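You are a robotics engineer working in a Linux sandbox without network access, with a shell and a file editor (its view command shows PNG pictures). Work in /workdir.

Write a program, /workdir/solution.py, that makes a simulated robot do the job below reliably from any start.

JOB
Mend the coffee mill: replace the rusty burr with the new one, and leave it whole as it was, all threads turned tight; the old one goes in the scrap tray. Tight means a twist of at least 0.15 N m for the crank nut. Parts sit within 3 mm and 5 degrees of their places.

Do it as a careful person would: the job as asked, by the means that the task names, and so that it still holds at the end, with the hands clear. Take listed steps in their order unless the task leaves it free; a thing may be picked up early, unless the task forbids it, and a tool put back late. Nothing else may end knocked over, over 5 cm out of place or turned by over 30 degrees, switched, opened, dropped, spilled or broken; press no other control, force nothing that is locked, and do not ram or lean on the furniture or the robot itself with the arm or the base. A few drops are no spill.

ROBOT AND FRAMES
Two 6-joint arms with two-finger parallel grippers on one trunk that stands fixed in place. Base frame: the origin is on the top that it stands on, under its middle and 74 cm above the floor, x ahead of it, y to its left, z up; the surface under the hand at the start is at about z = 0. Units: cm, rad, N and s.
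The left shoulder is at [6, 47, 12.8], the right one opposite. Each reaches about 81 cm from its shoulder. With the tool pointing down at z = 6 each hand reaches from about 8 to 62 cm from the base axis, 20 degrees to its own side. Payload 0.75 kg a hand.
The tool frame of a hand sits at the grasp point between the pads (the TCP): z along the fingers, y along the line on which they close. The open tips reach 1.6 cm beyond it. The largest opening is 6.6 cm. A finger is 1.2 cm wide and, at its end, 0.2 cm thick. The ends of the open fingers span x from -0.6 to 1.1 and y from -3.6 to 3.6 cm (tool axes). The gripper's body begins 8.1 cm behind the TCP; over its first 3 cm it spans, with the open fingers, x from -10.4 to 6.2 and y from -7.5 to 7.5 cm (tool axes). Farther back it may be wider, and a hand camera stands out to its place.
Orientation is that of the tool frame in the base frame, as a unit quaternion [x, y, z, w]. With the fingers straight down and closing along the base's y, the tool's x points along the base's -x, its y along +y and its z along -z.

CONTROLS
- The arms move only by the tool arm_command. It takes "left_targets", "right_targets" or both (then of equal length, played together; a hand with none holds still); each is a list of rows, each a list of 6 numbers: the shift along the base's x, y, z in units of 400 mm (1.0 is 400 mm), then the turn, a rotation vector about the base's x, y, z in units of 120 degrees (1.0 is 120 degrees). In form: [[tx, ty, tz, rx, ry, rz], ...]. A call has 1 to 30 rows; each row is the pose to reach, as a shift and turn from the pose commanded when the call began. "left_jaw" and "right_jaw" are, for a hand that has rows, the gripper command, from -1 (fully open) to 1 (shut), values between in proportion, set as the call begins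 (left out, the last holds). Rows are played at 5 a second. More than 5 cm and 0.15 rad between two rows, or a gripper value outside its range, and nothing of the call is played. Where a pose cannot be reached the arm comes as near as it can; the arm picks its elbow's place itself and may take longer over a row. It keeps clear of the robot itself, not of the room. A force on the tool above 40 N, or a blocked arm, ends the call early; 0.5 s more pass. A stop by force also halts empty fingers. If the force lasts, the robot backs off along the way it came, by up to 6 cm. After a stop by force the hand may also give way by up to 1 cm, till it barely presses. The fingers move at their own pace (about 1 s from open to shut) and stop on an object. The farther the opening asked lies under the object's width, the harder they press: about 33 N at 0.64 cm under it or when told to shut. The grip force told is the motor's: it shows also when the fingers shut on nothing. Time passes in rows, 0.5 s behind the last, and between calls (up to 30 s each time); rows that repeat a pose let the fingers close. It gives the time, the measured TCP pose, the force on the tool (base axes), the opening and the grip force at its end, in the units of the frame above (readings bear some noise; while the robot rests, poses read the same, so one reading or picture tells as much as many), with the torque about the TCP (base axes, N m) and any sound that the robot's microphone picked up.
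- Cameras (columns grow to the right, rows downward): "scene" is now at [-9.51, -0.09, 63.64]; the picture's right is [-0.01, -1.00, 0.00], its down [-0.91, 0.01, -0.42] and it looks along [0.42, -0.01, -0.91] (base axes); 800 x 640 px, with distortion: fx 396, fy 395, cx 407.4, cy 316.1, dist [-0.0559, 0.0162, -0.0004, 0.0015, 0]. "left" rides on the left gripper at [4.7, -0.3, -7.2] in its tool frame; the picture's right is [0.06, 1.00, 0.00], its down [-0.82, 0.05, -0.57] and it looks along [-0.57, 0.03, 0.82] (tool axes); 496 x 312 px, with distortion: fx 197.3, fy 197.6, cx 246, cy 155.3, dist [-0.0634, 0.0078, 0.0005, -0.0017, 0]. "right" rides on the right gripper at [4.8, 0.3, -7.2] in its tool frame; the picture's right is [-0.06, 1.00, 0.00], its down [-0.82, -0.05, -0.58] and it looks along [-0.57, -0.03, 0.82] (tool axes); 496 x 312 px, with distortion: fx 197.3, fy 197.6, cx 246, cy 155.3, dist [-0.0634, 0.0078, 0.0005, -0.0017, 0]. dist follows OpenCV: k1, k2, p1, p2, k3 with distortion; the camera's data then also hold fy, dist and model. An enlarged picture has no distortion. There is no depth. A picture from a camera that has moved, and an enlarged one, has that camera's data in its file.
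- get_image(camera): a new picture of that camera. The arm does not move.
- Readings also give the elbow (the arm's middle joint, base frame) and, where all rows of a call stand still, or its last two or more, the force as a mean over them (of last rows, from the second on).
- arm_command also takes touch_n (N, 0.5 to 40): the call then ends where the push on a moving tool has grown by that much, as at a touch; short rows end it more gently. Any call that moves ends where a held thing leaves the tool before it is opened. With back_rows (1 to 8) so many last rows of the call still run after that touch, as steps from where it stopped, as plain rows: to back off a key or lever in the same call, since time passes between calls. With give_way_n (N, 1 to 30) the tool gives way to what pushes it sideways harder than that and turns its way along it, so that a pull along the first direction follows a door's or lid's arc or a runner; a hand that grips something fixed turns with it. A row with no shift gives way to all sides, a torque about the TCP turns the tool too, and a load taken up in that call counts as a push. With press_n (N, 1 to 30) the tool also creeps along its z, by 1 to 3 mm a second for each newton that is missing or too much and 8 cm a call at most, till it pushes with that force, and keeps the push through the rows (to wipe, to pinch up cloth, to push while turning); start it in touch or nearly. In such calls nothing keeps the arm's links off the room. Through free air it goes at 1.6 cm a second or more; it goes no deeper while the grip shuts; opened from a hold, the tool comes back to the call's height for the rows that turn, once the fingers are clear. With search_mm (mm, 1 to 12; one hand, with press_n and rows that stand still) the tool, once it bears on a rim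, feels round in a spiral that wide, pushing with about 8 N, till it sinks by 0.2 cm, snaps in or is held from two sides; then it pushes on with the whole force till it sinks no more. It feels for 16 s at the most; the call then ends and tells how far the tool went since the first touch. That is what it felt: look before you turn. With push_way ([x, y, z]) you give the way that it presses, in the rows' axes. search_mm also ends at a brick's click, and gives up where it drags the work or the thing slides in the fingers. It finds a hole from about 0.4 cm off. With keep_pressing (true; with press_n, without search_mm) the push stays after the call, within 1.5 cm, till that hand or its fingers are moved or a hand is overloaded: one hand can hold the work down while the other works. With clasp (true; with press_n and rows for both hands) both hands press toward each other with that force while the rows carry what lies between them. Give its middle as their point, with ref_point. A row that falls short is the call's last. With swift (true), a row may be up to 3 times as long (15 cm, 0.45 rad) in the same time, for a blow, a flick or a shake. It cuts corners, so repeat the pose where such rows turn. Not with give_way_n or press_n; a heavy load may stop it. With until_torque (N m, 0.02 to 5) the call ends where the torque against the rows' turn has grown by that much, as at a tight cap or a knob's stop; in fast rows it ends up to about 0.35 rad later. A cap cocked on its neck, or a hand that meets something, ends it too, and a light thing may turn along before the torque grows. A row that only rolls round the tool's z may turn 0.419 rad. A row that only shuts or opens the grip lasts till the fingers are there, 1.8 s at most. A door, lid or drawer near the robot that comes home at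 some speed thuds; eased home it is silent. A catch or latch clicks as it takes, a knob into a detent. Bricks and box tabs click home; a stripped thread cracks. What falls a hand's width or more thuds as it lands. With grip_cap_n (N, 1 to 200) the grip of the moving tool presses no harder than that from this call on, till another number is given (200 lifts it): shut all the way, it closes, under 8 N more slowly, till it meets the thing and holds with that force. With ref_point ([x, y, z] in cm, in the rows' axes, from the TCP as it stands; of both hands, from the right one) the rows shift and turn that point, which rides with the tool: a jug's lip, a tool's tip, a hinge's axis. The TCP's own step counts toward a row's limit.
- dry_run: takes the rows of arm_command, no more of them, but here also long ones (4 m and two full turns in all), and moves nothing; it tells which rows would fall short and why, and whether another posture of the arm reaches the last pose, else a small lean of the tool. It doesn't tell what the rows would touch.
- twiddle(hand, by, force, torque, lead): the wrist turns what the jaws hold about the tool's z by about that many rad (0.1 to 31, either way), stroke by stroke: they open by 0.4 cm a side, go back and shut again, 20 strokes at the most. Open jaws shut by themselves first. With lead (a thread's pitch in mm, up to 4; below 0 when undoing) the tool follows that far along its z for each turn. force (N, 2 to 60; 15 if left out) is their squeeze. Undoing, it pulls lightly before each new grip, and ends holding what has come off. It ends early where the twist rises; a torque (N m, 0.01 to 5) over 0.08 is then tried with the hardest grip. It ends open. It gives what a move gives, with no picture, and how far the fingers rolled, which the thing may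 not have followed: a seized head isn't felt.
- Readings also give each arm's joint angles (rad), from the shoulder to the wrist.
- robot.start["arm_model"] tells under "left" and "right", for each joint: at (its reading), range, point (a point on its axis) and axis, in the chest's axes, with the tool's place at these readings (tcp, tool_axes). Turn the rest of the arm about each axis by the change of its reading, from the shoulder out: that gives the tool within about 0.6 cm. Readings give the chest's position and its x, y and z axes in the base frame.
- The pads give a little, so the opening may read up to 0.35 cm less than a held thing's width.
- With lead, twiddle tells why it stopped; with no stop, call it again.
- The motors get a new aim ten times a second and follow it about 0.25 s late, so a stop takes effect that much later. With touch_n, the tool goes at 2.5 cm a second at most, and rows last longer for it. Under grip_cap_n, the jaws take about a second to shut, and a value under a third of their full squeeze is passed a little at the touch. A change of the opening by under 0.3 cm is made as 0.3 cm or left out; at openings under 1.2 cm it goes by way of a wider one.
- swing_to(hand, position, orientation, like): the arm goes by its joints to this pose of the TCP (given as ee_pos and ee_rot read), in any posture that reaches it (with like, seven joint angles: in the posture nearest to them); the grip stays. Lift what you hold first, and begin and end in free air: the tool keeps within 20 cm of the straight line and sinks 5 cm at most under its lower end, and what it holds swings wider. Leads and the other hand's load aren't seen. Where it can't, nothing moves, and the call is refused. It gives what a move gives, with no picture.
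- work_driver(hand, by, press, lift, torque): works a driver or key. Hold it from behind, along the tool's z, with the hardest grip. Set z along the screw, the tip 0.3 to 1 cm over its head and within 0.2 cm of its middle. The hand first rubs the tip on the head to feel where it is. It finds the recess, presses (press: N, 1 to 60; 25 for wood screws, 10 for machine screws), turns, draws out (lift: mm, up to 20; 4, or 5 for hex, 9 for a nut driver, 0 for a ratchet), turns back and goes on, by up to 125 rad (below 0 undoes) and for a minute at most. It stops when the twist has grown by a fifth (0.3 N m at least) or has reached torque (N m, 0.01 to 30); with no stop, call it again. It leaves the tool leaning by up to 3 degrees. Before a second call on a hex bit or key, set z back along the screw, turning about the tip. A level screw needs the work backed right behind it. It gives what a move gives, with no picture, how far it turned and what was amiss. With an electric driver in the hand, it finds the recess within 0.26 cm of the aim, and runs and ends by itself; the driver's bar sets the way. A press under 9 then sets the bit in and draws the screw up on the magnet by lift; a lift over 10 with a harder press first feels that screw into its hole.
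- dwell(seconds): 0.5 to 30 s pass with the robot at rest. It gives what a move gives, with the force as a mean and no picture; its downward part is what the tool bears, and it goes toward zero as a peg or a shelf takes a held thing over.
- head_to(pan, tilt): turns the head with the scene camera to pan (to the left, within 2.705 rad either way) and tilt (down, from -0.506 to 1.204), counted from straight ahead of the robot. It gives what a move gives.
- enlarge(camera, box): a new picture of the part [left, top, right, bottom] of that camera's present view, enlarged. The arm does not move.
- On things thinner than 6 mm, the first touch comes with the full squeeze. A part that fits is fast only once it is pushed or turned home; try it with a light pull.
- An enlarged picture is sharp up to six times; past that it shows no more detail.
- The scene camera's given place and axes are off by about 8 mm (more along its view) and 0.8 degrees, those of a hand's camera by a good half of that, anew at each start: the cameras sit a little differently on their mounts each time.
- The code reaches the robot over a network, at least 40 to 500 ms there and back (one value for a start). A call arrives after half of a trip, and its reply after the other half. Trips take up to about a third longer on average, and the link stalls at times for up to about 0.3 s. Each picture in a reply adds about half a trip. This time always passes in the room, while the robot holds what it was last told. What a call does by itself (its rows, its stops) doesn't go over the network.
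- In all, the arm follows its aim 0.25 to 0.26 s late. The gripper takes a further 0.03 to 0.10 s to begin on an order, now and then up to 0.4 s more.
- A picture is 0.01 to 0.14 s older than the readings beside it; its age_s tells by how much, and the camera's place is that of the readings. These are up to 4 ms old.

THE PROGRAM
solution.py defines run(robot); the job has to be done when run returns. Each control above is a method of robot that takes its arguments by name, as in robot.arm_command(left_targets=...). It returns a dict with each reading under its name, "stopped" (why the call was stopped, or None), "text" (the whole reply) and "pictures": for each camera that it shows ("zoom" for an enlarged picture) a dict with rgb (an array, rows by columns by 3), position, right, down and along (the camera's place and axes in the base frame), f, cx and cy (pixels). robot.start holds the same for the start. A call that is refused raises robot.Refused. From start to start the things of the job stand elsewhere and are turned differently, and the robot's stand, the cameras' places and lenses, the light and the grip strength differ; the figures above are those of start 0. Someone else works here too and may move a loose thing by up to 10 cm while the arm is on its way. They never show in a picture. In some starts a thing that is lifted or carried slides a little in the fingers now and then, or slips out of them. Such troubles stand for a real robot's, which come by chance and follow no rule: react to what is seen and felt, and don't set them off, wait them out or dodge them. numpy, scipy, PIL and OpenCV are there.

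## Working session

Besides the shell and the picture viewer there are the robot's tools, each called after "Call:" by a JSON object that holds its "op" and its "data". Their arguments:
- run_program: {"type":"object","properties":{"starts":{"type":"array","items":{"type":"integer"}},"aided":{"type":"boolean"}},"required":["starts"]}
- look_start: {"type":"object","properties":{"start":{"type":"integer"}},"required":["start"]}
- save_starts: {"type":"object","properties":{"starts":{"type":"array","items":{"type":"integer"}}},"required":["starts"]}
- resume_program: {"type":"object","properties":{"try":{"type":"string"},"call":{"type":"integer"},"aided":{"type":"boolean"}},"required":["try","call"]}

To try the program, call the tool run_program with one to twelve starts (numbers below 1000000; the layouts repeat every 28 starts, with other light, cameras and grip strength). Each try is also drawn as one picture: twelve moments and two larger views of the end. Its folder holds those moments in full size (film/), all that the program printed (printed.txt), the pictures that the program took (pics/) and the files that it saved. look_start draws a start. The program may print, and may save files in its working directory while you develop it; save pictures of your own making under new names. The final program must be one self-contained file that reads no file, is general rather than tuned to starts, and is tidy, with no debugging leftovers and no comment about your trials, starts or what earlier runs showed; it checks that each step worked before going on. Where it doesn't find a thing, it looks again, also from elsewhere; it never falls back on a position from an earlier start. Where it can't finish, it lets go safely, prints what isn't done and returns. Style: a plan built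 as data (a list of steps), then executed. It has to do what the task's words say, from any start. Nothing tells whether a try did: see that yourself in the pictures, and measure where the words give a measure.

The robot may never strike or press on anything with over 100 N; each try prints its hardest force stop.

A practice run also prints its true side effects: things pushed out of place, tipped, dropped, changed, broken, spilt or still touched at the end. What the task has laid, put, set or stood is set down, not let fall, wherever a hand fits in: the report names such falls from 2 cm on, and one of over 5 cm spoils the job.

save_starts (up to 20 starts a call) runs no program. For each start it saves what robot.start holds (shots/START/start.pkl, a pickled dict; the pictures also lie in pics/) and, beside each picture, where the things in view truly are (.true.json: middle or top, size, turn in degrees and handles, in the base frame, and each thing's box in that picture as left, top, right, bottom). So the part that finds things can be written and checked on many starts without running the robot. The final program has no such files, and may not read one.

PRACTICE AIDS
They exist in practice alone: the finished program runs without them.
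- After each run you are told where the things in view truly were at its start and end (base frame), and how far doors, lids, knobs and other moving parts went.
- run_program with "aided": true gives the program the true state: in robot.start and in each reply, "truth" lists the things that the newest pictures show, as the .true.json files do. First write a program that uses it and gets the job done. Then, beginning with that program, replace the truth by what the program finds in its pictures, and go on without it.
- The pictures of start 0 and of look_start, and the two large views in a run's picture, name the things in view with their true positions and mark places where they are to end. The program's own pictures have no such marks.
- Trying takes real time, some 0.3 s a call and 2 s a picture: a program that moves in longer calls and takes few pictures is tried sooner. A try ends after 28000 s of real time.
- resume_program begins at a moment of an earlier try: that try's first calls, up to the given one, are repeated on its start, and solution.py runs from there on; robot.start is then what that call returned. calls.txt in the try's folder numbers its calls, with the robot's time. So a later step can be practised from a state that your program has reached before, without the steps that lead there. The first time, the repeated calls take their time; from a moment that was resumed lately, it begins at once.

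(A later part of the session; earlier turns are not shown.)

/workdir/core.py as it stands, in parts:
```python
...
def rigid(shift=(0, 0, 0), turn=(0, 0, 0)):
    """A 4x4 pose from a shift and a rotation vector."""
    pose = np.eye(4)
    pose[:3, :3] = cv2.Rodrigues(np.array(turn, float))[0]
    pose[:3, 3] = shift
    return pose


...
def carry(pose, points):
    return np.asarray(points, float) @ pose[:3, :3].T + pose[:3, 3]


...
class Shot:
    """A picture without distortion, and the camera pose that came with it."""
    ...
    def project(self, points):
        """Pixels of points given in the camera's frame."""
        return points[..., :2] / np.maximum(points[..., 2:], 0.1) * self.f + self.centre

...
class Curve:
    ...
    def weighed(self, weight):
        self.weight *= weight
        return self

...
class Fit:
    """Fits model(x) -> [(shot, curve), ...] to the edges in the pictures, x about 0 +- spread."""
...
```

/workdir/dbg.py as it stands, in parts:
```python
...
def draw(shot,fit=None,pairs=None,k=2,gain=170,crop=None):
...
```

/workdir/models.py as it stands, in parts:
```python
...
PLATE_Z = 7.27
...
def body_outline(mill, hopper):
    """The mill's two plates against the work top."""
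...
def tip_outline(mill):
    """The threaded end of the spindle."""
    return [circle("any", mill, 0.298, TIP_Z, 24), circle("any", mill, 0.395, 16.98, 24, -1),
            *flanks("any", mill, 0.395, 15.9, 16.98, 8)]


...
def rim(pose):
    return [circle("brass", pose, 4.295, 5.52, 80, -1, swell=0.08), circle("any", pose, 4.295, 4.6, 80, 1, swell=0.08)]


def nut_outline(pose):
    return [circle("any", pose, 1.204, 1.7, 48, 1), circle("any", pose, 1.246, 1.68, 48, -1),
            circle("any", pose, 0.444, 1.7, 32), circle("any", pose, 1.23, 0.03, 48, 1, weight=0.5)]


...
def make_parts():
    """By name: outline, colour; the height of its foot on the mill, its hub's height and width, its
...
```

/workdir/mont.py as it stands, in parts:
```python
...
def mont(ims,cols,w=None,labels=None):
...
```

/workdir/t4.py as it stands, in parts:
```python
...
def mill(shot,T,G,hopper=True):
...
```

```bash
cd /workdir && for s in 0 1 2 21; do echo "== $s"; cut -c1-170 runs/019_start$s/log.txt; done; for s in 3 9 11 13; do grep -h "burr sh\|END\|FAIL\|MISHAP" runs/019_start$s/log.txt | cut -c1-170; done
```

```text
== 0
STEP 0 survey new burr call=2 t=2 pics=0
  p1 mill l  sh=0.79 su=161 d=[-0.97  0.89 -0.02  0.1   2.41  0.74] at=[15.05 -4.42 -0.02] 0.3 TRUE [14.5, -5.0, 8.6] y90 t0 z0.0
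  p2 mill l  sh=0.82 su=87 d=[ 0.   -0.07  0.03 -0.29 -0.04 -0.26] at=[15.06 -4.36  0.  ] 0.1 TRUE [14.5, -5.0, 8.6] y90 t0 z0.0
  p3 mill r  sh=0.87 su=197 d=[-1.07 -0.38  0.33 -0.23  2.12 -2.87] at=[14.94 -5.12 -0.02] -0.9 TRUE [14.5, -5.0, 8.6] y90 t0 z0.0
  p4 mill r  sh=0.88 su=200 d=[ 0.06  0.03 -0.01  0.17 -0.28  0.01] at=[14.95 -5.17 -0.01] -0.6 TRUE [14.5, -5.0, 8.6] y90 t0 z0.0
  p5 mill r  sh=0.87 su=185 d=[-0.07 -0.07 -0.01 -0.15  0.13  0.04] at=[14.97 -5.19  0.  ] -0.2 TRUE [14.5, -5.0, 8.6] y90 t0 z0.0
  p6 see new burr sh=0.73 su=90 li=0.99 [ 22.65 -37.71  -0.18] [-0.3  0.6  0. ] TRUE [22.8, -38.3, 1.9] y80 t0 z0.4
  p7 see new burr sh=0.80 su=94 li=1.00 [ 22.94 -38.64   0.06] [ 0.8 -0.2  0. ] TRUE [22.8, -38.3, 1.9] y80 t0 z0.4
END call=19 t=40 pics=7 [ 0.25  0.09 -0.14 -2.39 -0.31 -0.51] [ 0.14  0.25  0.41 -1.99 -1.16 -2.7 ]
== 1
STEP 0 survey new burr call=2 t=2 pics=0
  p1 mill l  sh=0.78 su=166 d=[-1.5   0.71  0.44 -1.76  0.06 -0.45] at=[14.72 -4.55  0.03] 0.5 TRUE [14.5, -5.0, 8.6] y90 t0 z0.0
  p2 mill l  sh=0.85 su=91 d=[-0.09 -0.12  0.02 -0.18  0.02 -0.17] at=[14.37 -4.51  0.  ] 0.2 TRUE [14.5, -5.0, 8.6] y90 t0 z0.0
  p3 mill r  sh=0.84 su=161 d=[-0.84  1.72  0.2   0.62 -2.16  2.89] at=[14.56 -4.97  0.04] 0.7 TRUE [14.5, -5.0, 8.6] y90 t0 z0.0
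  p4 mill r  sh=0.82 su=188 d=[ 0.08  0.06  0.03 -0.08  0.08  0.03] at=[14.42 -4.82  0.01] 1.0 TRUE [14.5, -5.0, 8.6] y90 t0 z0.0
  p5 mill r  sh=0.81 su=151 d=[ 0.25  0.04 -0.    0.21  0.08  0.05] at=[14.62 -5.   -0.01] 2.3 TRUE [14.5, -5.0, 8.6] y90 t0 z0.0
  p6 mill r  sh=0.83 su=180 d=[-0.12 -0.   -0.   -0.11  0.01 -0.02] at=[14.51 -5.03  0.  ] 2.6 TRUE [14.5, -5.0, 8.6] y90 t0 z0.0
  p7 see new burr sh=0.78 su=97 li=0.99 [ 20.93 -50.01  -0.09] [-0.1  0.2  0. ] TRUE [20.1, -49.4, 1.5] y-177 t0 z0.0
  p8 see new burr sh=0.61 su=65 li=0.81 [ 19.36 -49.39  -0.11] [-0.3  0.1  0. ] TRUE [20.1, -49.4, 1.5] y-177 t0 z0.0
  p9 see new burr sh=0.67 su=77 li=0.97 [ 19.43 -49.27  -0.24] [-0.2 -0.1  0. ] TRUE [20.1, -49.4, 1.5] y-177 t0 z0.0
END call=23 t=51 pics=9 [-0.24  0.11  0.27 -0.46  1.42  0.35] [-1.14 -0.41  0.85  1.92  0.57 -0.35]
== 2
STEP 0 survey new burr call=2 t=2 pics=0
  p1 mill r  sh=0.81 su=188 d=[ 0.95  0.89 -0.44 -1.74 -1.46  0.82] at=[19.79  5.02  0.03] -0.4 TRUE [19.5, 5.0, 8.6] y90 t0 z0.0
  p2 mill r  sh=0.91 su=98 d=[-0.19 -0.09 -0.02 -0.05  0.19  0.07] at=[19.96  4.72 -0.01] -0.5 TRUE [19.5, 5.0, 8.6] y90 t0 z0.0
  p3 mill l  sh=0.82 su=187 d=[ 0.41  1.24  0.13  0.15 -2.01 -0.11] at=[18.94  4.55  0.  ] -1.0 TRUE [19.5, 5.0, 8.6] y90 t0 z0.0
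  p4 mill l  sh=0.81 su=183 d=[-0.01  0.19  0.05 -0.    0.04  0.06] at=[18.84  4.64  0.02] 0.7 TRUE [19.5, 5.0, 8.6] y90 t0 z0.0
  p5 mill l  sh=0.83 su=178 d=[ 0.01 -0.11  0.01  0.   -0.02 -0.05] at=[18.7   4.57  0.  ] 1.2 TRUE [19.5, 5.0, 8.6] y90 t0 z0.0
  p6 see new burr sh=0.75 su=92 li=0.94 [ 36.55 -27.07   0.1 ] [-0.  -0.1  0. ] TRUE [37.1, -25.0, 1.9] y11 t0 z0.4
  p7 see new burr sh=0.67 su=72 li=0.96 [ 37.32 -25.06   0.23] [0.3 0.2 0. ] TRUE [37.1, -25.0, 1.9] y11 t0 z0.4
  p8 see new burr sh=0.77 su=89 li=0.99 [ 37.3  -25.11   0.3 ] [-0.2  0.1  0. ] TRUE [37.1, -25.0, 1.9] y11 t0 z0.4
END call=21 t=43 pics=8 [ 0.12  0.21 -0.13  2.01  0.32  2.63] [-0.6  -0.79  0.75  1.79 -1.26  0.28]
== 21
STEP 0 survey new burr call=2 t=2 pics=0
  p1 mill r  sh=0.86 su=201 d=[ 0.01  0.82 -0.51 -0.78 -4.35 -2.08] at=[19.38  5.04  0.12] -1.0 TRUE [19.5, 5.0, 8.6] y90 t0 z0.0
  p2 mill r  sh=0.89 su=95 d=[-0.19  0.19  0.06  0.27  0.09  0.19] at=[19.05  5.11  0.01] -1.3 TRUE [19.5, 5.0, 8.6] y90 t0 z0.0
  p3 mill l FAIL sh=0.35 su=67 d=[-3.09 -0.92  0.9   3.27 -1.31 -0.08] at=[20.94  4.34  0.  ] 0.2 TRUE [19.5, 5.0, 8.6] y90 t0 z0.0
  p3 mill l SHIFTED sh=0.62 su=92 d=[ -2.64  -0.19   0.72  -3.3    1.54 -34.75] at=[19.41  5.65 -0.02] -33.2 TRUE [19.5, 5.0, 8.6] y90 t0 z0.0
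  p4 mill l FAIL sh=0.43 su=100 d=[-0.02  0.07  0.01  0.01  0.3   0.8 ] at=[19.41  5.65 -0.02] -33.2 TRUE [19.5, 5.0, 8.6] y90 t0 z0.0
  p4 mill l SHIFTED sh=0.84 su=159 d=[-0.07  0.02  0.04 -0.18  0.85 33.78] at=[19.69  5.72  0.01] 0.2 TRUE [19.5, 5.0, 8.6] y90 t0 z0.0
  p5 mill l  sh=0.81 su=182 d=[ 0.24  0.11 -0.08 -0.19  0.22  0.03] at=[19.91  5.96 -0.02] 2.1 TRUE [19.5, 5.0, 8.6] y90 t0 z0.0
  p6 mill l  sh=0.86 su=186 d=[-0.25 -0.17 -0.05 -0.16  0.3   0.01] at=[19.65  5.98 -0.02] 2.4 TRUE [19.5, 5.0, 8.6] y90 t0 z0.0
  p7 see new burr sh=0.73 su=90 li=0.77 [ 28.73 -21.89   0.13] [ 0.  -0.1 -0. ] TRUE [26.7, -20.6, 1.9] y-50 t0 z0.4
  p8 see new burr sh=0.78 su=85 li=0.85 [ 26.22 -20.18   0.11] [ 0.1  0.  -0. ] TRUE [26.7, -20.6, 1.9] y-50 t0 z0.4
  p9 see new burr sh=0.84 su=98 li=0.89 [ 26.17 -20.33   0.29] [ 0.4 -0.1  0. ] TRUE [26.7, -20.6, 1.9] y-50 t0 z0.4
END call=23 t=52 pics=9 [-0.04 -0.18  1.65 -3.29  0.92  2.51] [-0.96 -0.56  0.13  4.29  1.27 -0.53]
  p6 see new burr sh=0.73 su=89 li=0.89 [ 35.56 -27.87  -0.05] [-0.2  0.2 -0. ] TRUE [36.1, -28.7, 1.5] y145 t0 z0.0
  p7 see new burr sh=0.71 su=82 li=1.00 [ 36.04 -29.11   0.03] [ 0.3 -0.  -0. ] TRUE [36.1, -28.7, 1.5] y145 t0 z0.0
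END call=19 t=38 pics=7 [-0.05 -0.59  0.87  1.85 -0.46  3.2 ] [ 1.01  0.39 -0.08 -3.59  0.19 -1.96]
  p6 see new burr sh=0.69 su=85 li=0.94 [ 17.45 -35.4    0.2 ] [ 0.  -0.2 -0. ] TRUE [17.2, -35.6, 1.5] y176 t0 z0.0
  p7 see new burr sh=0.73 su=84 li=0.93 [ 16.46 -35.49  -0.07] [0.7 0.1 0. ] TRUE [17.2, -35.6, 1.5] y176 t0 z0.0
END call=19 t=42 pics=7 [-0.24  0.01 -0.14 -1.43 -1.27 -0.98] [-1.78 -0.1  -0.11  4.02  2.74 -0.32]
  p7 see new burr sh=0.69 su=85 li=0.96 [ 23.37 -41.85  -0.04] [-0.1  0.3  0. ] TRUE [22.3, -41.5, 1.5] y-150 t0 z0.0
  p8 see new burr sh=0.66 su=72 li=0.83 [ 21.83 -41.67   0.17] [-0.   0.1  0. ] TRUE [22.3, -41.5, 1.5] y-150 t0 z0.0
  p9 see new burr sh=0.71 su=81 li=0.98 [ 21.81 -41.72   0.22] [0.2 0.1 0. ] TRUE [22.3, -41.5, 1.5] y-150 t0 z0.0
END call=23 t=43 pics=9 [-0.93  0.2  -0.37 -0.44  2.27  1.08] [-0.99  0.6  -0.32  0.2   1.76  1.24]
  p6 see new burr sh=0.69 su=85 li=0.89 [ 32.59 -21.87   0.12] [ 0.1  0.2 -0. ] TRUE [34.0, -21.2, 1.5] y-8 t0 z0.0
  p7 see new burr sh=0.77 su=90 li=1.00 [ 33.81 -20.89   0.  ] [-0.1  0.4 -0. ] TRUE [34.0, -21.2, 1.5] y-8 t0 z0.0
  p8 see new burr sh=0.78 su=90 li=1.00 [ 33.87 -20.86  -0.3 ] [ 0.6  0.1 -0. ] TRUE [34.0, -21.2, 1.5] y-8 t0 z0.0
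END call=21 t=41 pics=8 [ 0.83 -0.31  0.29 -0.84 -0.58 -0.64] [ 0.31  0.25  0.15  0.99 -0.79 -1.09]
```

```bash
cd /workdir && cat >> lib.py <<'E'
def load(run,i): return pickle.load(open(sorted(glob.glob(f'/workdir/runs/{run}'))[-1]+f'/p{i:03d}.pkl','rb'))
def shot_of(p,c):
    s=Shot(p);s.pose=c['pose'];s.clear=np.unpackbits(c['clear'])[:s.clear.size].reshape(s.clear.shape);return s
PARTS=make_parts()
def part_crop(p,c,pose=None,size=330,over=True,m=1.5):
    s=shot_of(p,c);part=PARTS[c['part']];T=pose if pose is not None else c['fit'] if c['fit'] is not None else c['guess']
    mid=carry(T,(0,2*(part.name=='crank'),part.height/2));r=max(part.radius,3*(part.name=='crank'),1.4)*m*s.f/mid[2]
    f=Fit(lambda x:[(s,k) for k in part.outline(T)],[1],reaches=(2,)) if over else None
    return cv2.resize(draw(s,f,pairs=[],k=max(1,int(round(size/2/r))),crop=(*s.project(mid),r)),(size,size),interpolation=cv2.INTER_AREA)
def mill_outline_of(c):
    def o(mill):
        h='hopper' in c['stack'];cs=body_outline(mill,h)
        if h: cs+=[k.weighed(.4) for k in rim(mill@rigid((0,0,PLATE_Z)))]
        if 'nut' not in c['stack']: cs+=tip_outline(mill)
        elif c['rise']==0: cs+=nut_outline(mill@rigid((0,0,15.87)))[:3]
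        return cs
    return o
E
cat > t13.py <<'E'
from lib import *
ims=[]
for s,i in ((0,6),(0,7),(1,7),(1,9),(2,8),(3,7),(9,7),(11,9),(13,8),(21,9)):
    p=load(f'019_start{s}',i);ims.append(part_crop(p,p['calls'][0],over=s%2==1,size=380))
p=load('019_start21',3);c=p['calls'][0];s=shot_of(p,c)
top=mont(ims,5);b=np.hstack([draw(s,None,[(s,k) for k in mill_outline_of(c)(T)],k=1) for T in (c['guess'],c['fit'])]+[load('019_start21',7)['rgb'][...,::-1][:0] if 0 else np.zeros((s.size[1],1,3),np.uint8)])
cv2.imwrite('v/a.png',np.vstack([top,cv2.resize(b,(top.shape[1],b.shape[0]*top.shape[1]//b.shape[1]))]));print(s.size,s.f,np.sqrt(np.diag(c['doubt'])),load('019_start21',7)['rgb'].shape,load('019_start21',7)['f'])
E
python t13.py
```

```text
[496 312] 285.4 [1.54 1.52 0.91 0.04 0.04 0.05] (640, 800, 3) 1029.4
```

View /workdir/v/a.png

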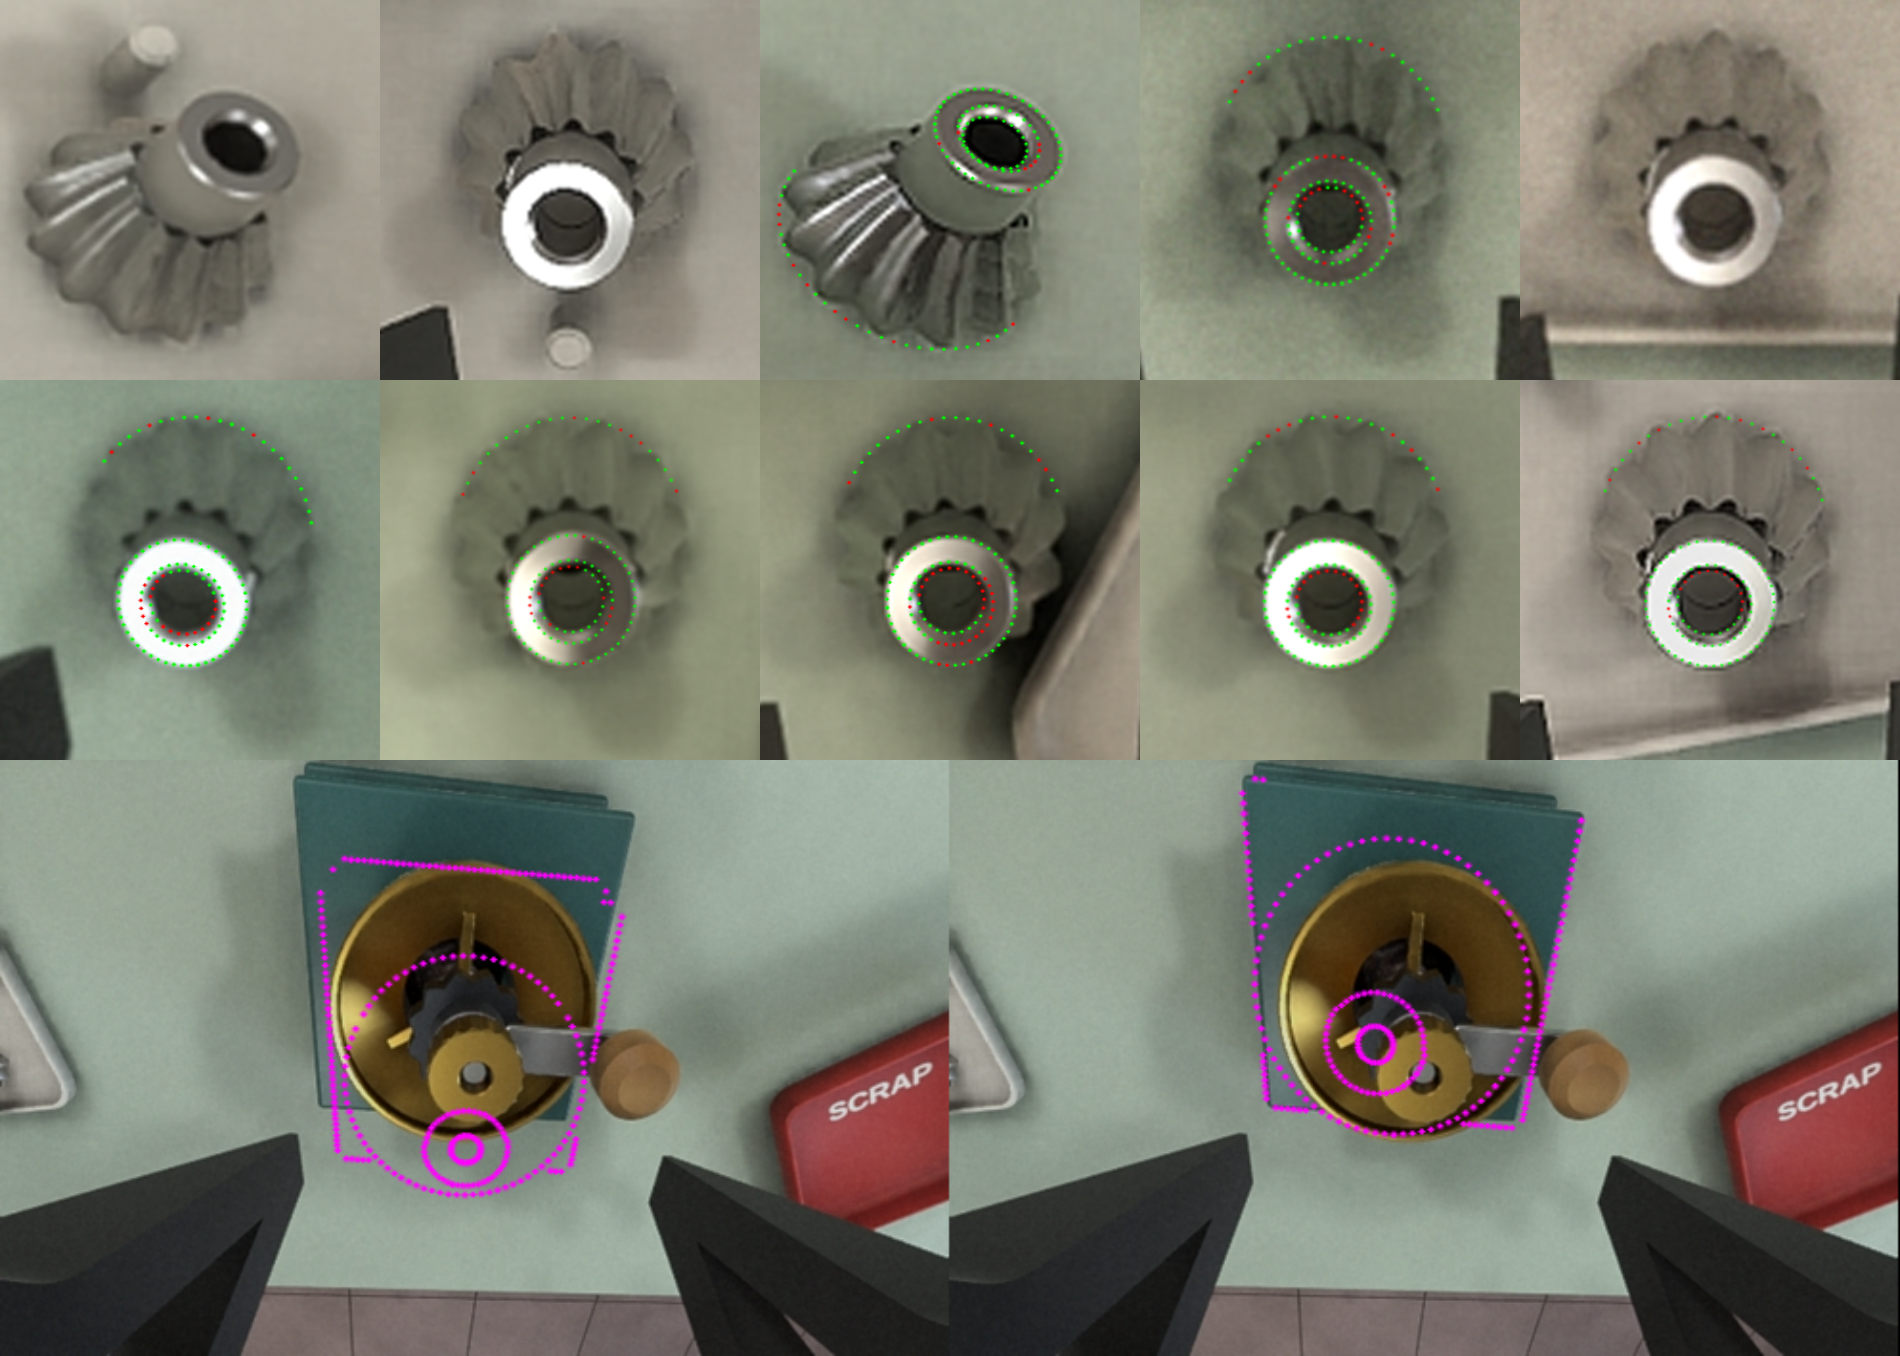

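```bash
cd /workdir && ls && cat build.sh && wc -l core.py models.py arm.py job.py dev.py && cat core.py
```

```text
arm.py
build.sh
cal1.pkl
core.py
dbg.py
dev.py
dev0.py
dev1.py
dev2.py
job.py
kin.py
layouts.txt
lib.py
models.py
mont.py
old
pics
pm.py
rect.py
runs
shots
solution.py
start0
t1.py
t10.py
t11.py
t12.py
t13.py
t2.py
t3.py
t4.py
t5.py
t6.py
t7.py
t8.py
t9.py
v
#!/bin/bash
# build.sh [last] [resume pkl] [extra file]
cd /workdir
R=None; [ -n "$2" ] && R="'/workdir/$2'"
( cat core.py models.py arm.py job.py dev.py; echo "LAST=${1:-None};RESUME=$R"; [ -n "$3" ] && cat $3 ) > solution.py
python -c "import solution"
  312 core.py
  261 models.py
  217 arm.py
  390 job.py
   69 dev.py
 1249 total
import cv2
import numpy as np
from scipy.ndimage import distance_transform_edt, gaussian_filter1d
from scipy.spatial.transform import Rotation

# ---------------------------------------------------------------- geometry


def rigid(shift=(0, 0, 0), turn=(0, 0, 0)):
    """A 4x4 pose from a shift and a rotation vector."""
    pose = np.eye(4)
    pose[:3, :3] = cv2.Rodrigues(np.array(turn, float))[0]
    pose[:3, 3] = shift
    return pose


def inv(pose):
    return np.linalg.inv(pose)


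def carry(pose, points):
    return np.asarray(points, float) @ pose[:3, :3].T + pose[:3, 3]


def turn_of(pose):
    return Rotation.from_matrix(pose[:3, :3]).as_rotvec()


def unit(v):
    return v / (np.linalg.norm(v, axis=-1, keepdims=True) + 1e-12)


def wrap(angle, period=2 * np.pi):
    return (angle + period / 2) % period - period / 2


def placed(point, yaw=0.0):
    return rigid(point, (0, 0, yaw))


def yaw_of(pose):
    return np.arctan2(pose[1, 0], pose[0, 0])


def tilt_of(pose):
    return np.arccos(min(abs(pose[2, 2]), 1))


def raised(pose, height):
    return rigid((0, 0, height)) @ pose


def nudged(pose, x, pivot):
    """The pose, shifted by x[:3] and turned by x[3:] about a height on its axis, in its own frame."""
    return pose @ rigid(np.add((0, 0, pivot), x[:3]), x[3:]) @ rigid((0, 0, -pivot))


def gap(a, b):
    """The shift and the turn that take pose b to pose a."""
    return np.r_[a[:3, 3] - b[:3, 3], turn_of(a @ inv(b))]


def moved(pose, step):
    out = rigid(turn=step[3:]) @ pose
    out[:3, 3] = pose[:3, 3] + step[:3]
    return out


def ramp(x, low, high):
    """0 at low, 1 at high, straight between."""
    return np.clip((x - low) / (high - low), 0, 1)


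# ---------------------------------------------------------------- pictures


class Shot:
    """A picture without distortion, and the camera pose that came with it."""

    def __init__(self, pic):
        rgb = np.ascontiguousarray(pic["rgb"])
        self.f, self.centre = pic["f"], np.array([pic["cx"], pic["cy"]])
        if "dist" in pic:
            lens = np.array([[self.f, 0, pic["cx"]], [0, pic["fy"], pic["cy"]], [0, 0, 1]])
            ideal = lens.copy()
            ideal[1, 1] = self.f
            rgb = cv2.undistort(rgb, lens, np.array(pic["dist"], float), None, ideal)
        self.rgb = rgb.astype(np.float32)
        self.size = np.array(rgb.shape[1::-1])
        self.pose = np.eye(4)
        axes = np.column_stack([pic["right"], pic["down"], pic["along"]])
        self.pose[:3, :3] = Rotation.from_matrix(axes).as_matrix()
        self.pose[:3, 3] = pic["position"]
        self.top = self._top_colour()
        self.rgb /= self.top
        self.clear = np.ones(rgb.shape[:2], np.uint8)

    def _top_colour(self):
        """The colour of the lit work top: the commonest pale green, used as white."""
        px = cv2.blur(self.rgb, (3, 3))[::4, ::4].reshape(-1, 3) + 1
        green = np.log(px[:, 1] ** 2 / (px[:, 0] * px[:, 2]))
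        warm = np.log(px[:, 0] / px[:, 2])
        px = px[(green > 0.1) & (green < 0.45) & (np.abs(warm) < 0.35) & (px[:, 1] > 60)]
        if len(px) < 30:
            return np.float32([150, 165, 142])
        return np.median(px[px[:, 1] >= np.median(px[:, 1])], axis=0)

    def project(self, points):
        """Pixels of points given in the camera's frame."""
        return points[..., :2] / np.maximum(points[..., 2:], 0.1) * self.f + self.centre

    def ray(self, uv):
        uv = (np.asarray(uv, float) - self.centre) / self.f
        return np.concatenate([uv, np.ones(uv.shape[:-1] + (1,))], axis=-1)

    def cover(self, points):
        """Marks what lies behind the hull of these points as hidden."""
        hull = cv2.convexHull(np.int32(np.round(self.project(points))))
        cv2.fillConvexPoly(self.clear, hull, 0)
        cv2.polylines(self.clear, [hull], True, 0, 7)

    def within(self, uv):
        inside = np.all((uv >= 2) & (uv <= self.size - 3), axis=-1)
        at = np.clip(np.round(uv), 0, self.size - 1).astype(int)
        return inside & (self.clear[at[..., 1], at[..., 0]] > 0)

    def colours(self, uv):
        uv = np.asarray(uv, np.float32)
        flat = uv.reshape(len(uv), -1, 2)
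        found = cv2.remap(self.rgb, flat, None, cv2.INTER_LINEAR, borderMode=cv2.BORDER_REPLICATE)
        return found.reshape(uv.shape[:-1] + (3,))


def light(c):
    return c.mean(axis=-1)


def warmth(c):
    """Above 0 for brass, wood and rust, below 0 for the mill's teal."""
    return np.log((c[..., 0] + 0.04) / (c[..., 2] + 0.04))


def greenness(c):
    """About 0 for the work top, below 0 for grey things."""
    return np.log((c[..., 1] + 0.04) ** 2 / ((c[..., 0] + 0.04) * (c[..., 2] + 0.04)))


def is_top(c):
    return ramp(light(c), 0.3, 0.45) * ramp(np.abs(warmth(c)), 0.25, 0.15)


def is_teal(c):
    return ramp(warmth(c), -0.1, -0.25) * ramp(light(c), 0.85, 0.7)


def is_brass(c):
    return ramp(warmth(c), 0.35, 0.7)


def is_rust(c):
    return ramp(np.log((c[..., 0] + 0.04) / (c[..., 1] + 0.04)), 0.12, 0.25)


def is_steel(c):
    return ramp(greenness(c), -0.05, -0.15) * ramp(np.abs(warmth(c)), 0.35, 0.2) * ramp(light(c), 0.25, 0.4)


def is_red(c):
    return ramp(np.log((c[..., 0] + 0.04) / (c[..., 1] + 0.04)), 0.6, 0.9)


def is_dark(c):
    return ramp(light(c), 0.55, 0.4)


# Each kind of edge weighs a step from the colour inside it to the colour outside.
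EDGE_KINDS = {
    "any": lambda a, b: 1.0,
    "dark": lambda a, b: is_dark(a) * ramp(light(b) - light(a), 0.03, 0.12),
    "teal": lambda a, b: is_top(b) * ramp(light(b) - light(a), 0.03, 0.12) * ramp(warmth(a) - warmth(b), 0.0, -0.15),
    "brass": lambda a, b: ramp(warmth(a), 0.05, 0.3) * ramp(warmth(b), 0.25, 0.1),
    "warm": lambda a, b: ramp(warmth(a) - warmth(b), 0.05, 0.2),
    "down": lambda a, b: ramp(light(a) - light(b), 0.0, 0.04),
}


class Curve:
    """Samples of an edge in the camera's frame; its inside lies to the right of its run."""

    def __init__(self, kind, points, runs, seen=True, weight=1.0, swell=0.0):
        self.kind, self.points, self.runs, self.weight, self.swell = kind, points, runs, weight, swell
        self.seen, self.round = np.broadcast_to(seen, len(points)), False

    def weighed(self, weight):
        self.weight *= weight
        return self

    def thinned(self, step):
        return Curve(self.kind, self.points[::step], self.runs[::step], self.seen[::step], self.weight, self.swell)

    def pixels(self, shot):
        uv = shot.project(self.points)
        run = unit(shot.project(self.points + 0.01 * self.runs) - uv)
        normal = np.column_stack([run[:, 1], -run[:, 0]])
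        return uv + normal * (self.swell * shot.f / self.points[:, 2:]), normal


def line(kind, pose, a, b, count, **options):
    a, b = carry(pose, [a, b])
    share = (np.arange(count)[:, None] + 0.5) / count
    return Curve(kind, a + share * (b - a), np.tile(unit(b - a), (count, 1)), **options)


def edge_scores(shot, curve, reach):
    """For each sample, how much like the curve's edge each step along its normal looks."""
    uv, normal = curve.pixels(shot)
    steps = np.arange(-reach - 3, reach + 3.01, 0.5)
    along = uv[:, None] + steps[:, None] * normal[:, None]
    side = np.column_stack([-normal[:, 1], normal[:, 0]])[:, None]
    strip = sum(shot.colours(along + k * side) for k in (-1, 0, 1)) / 3
    slope = np.linalg.norm(gaussian_filter1d(strip, 1.4, axis=1, order=1), axis=-1) * 2
    strip = gaussian_filter1d(strip, 1.0, axis=1)
    fits = EDGE_KINDS[curve.kind](strip[:, :-10], strip[:, 10:]) * shot.within(along[:, 5:-5])
    return uv, normal, steps[5:-5], slope[:, 5:-5], fits * curve.seen[:, None]


def find_edges(shot, curve, reach):
    """The best edge near each sample: its pixel, its normal and a weight from 0 to 1."""
    uv, normal, steps, slope, fits = edge_scores(shot, curve, reach)
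    peak = np.zeros(slope.shape, bool)
    peak[:, 1:-1] = (slope[:, 1:-1] > slope[:, :-2]) & (slope[:, 1:-1] >= slope[:, 2:])
    worth = peak * fits * ramp(slope, 0.012, 0.05)
    best = np.argmax(worth * np.sqrt(slope) * np.exp(-0.7 * (steps / reach) ** 2), axis=1)
    best, row = np.clip(best, 1, len(steps) - 2), np.arange(len(uv))
    a, b, c = slope[row, best - 1], slope[row, best], slope[row, best + 1]
    offset = steps[best] + 0.25 * np.clip((a - c) / (a - 2 * b + c - 1e-9), -1, 1)
    return uv + offset[:, None] * normal, normal, worth[row, best]


class Fit:
    """Fits model(x) -> [(shot, curve), ...] to the edges in the pictures, x about 0 +- spread."""

    def __init__(self, model, spread, start=None, reaches=(8, 5, 3, 2, 2), noise=0.7):
        spread = np.array(spread, float)
        x = np.zeros(len(spread)) if start is None else np.array(start, float)
        for reach in reaches:
            pairs = model(x)
            found = [find_edges(shot, curve, reach) for shot, curve in pairs]
            target, normal, worth = (np.concatenate(part) for part in zip(*found))
            trust = np.concatenate([np.full(len(c.points), c.weight) for _, c in pairs])

            def misses(y):
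                uv = np.concatenate([c.pixels(s)[0] for s, c in model(y)])
                return np.sum((uv - target) * normal, axis=1)

            miss = misses(x)
            slopes = np.column_stack([(misses(x + 1e-4 * e) - miss) / 1e-4 for e in np.eye(len(x))])
            step = np.zeros(len(x))
            for scale in np.geomspace(reach, max(0.5, reach / 5), 8):
                w = worth * trust / (1 + ((miss + slopes @ step) / scale) ** 2) ** 2 / noise ** 2
                info = slopes.T @ (w[:, None] * slopes) + np.diag(spread ** -2)
                step = np.linalg.solve(info, -slopes.T @ (w * miss) - x / spread ** 2)
            x = x + step
        self.x, self.info, self.error = x, info, np.sqrt(np.diag(np.linalg.inv(info)))
        self.pairs, self.miss, self.worth, self.target = model(x), misses(x), worth, target
        seen = np.concatenate([c.seen & s.within(c.pixels(s)[0]) for s, c in self.pairs])
        self.hits = seen * worth * np.exp(-0.5 * (self.miss / 0.8) ** 2)
        self.support = float(np.sum(self.hits * trust))
        self.share = self.support / max(np.sum(seen * trust), 1e-9)


def grid(*spans):
    """Every combination of steps along the axes; each span is (reach, step)."""
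    axes = [np.arange(-round(reach / step), round(reach / step) + 1) * step for reach, step in spans]
    return np.stack(np.meshgrid(*axes, indexing="ij"), axis=-1).reshape(-1, len(spans))


def shift_scores(shot, curves, shifts, width=1.5):
    """For each shift in the camera's frame, the share of the curves that it lays on edges."""
    total, count = np.zeros(len(shifts)), 1e-9
    for curve in curves:
        if curve.seen.any():
            uv, normal = curve.pixels(shot)
            swell = (uv - shot.project(curve.points))[curve.seen, None]
            uv = shot.project(curve.points[curve.seen, None] + shifts) + swell
            across = width * normal[curve.seen, None]
            a, b, c, d = (shot.colours(uv + k) for k in (-across, across, across[..., ::-1] * (1, -1), across[..., ::-1] * (-1, 1)))
            step = np.linalg.norm(a - b, axis=-1) - np.linalg.norm(c - d, axis=-1)
            total += curve.weight * np.sum(EDGE_KINDS[curve.kind](a, b) * np.sqrt(ramp(step, 0.02, 0.25)) * shot.within(uv), axis=0)
            count += curve.weight * len(uv)
    return total / count


def circle(kind, pose, radius, z, count, side=0, centred=True, **options):
    """A circle about the pose's z; side 1 keeps the half that faces the camera, -1 the other."""
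    a = np.arange(count) * 2 * np.pi / count
    out = np.column_stack([np.cos(a), np.sin(a), np.zeros(count)]) @ pose[:3, :3].T
    points = carry(pose, [0, 0, z]) + out * np.reshape(radius, (-1, 1))
    facing = -np.sum(out * unit(points), axis=1)
    curve = Curve(kind, points, np.cross(out, pose[:3, 2]), side * facing >= 0, **options)
    curve.round = centred
    return curve


def flanks(kind, pose, radius, low, high, count, **options):
    """The two straight outlines of a cylinder about the pose's z."""
    eye = inv(pose)[:3, 3]
    middle, half = np.arctan2(eye[1], eye[0]), np.arccos(min(radius / (np.hypot(*eye[:2]) + 1e-9), 1))
    a, b = (radius * np.array([np.cos(t), np.sin(t)]) for t in (middle - half, middle + half))
    options["seen"] = half > 0.5
    return [line(kind, pose, (*a, low), (*a, high), count, **options),
            line(kind, pose, (*b, high), (*b, low), count, **options)]
```

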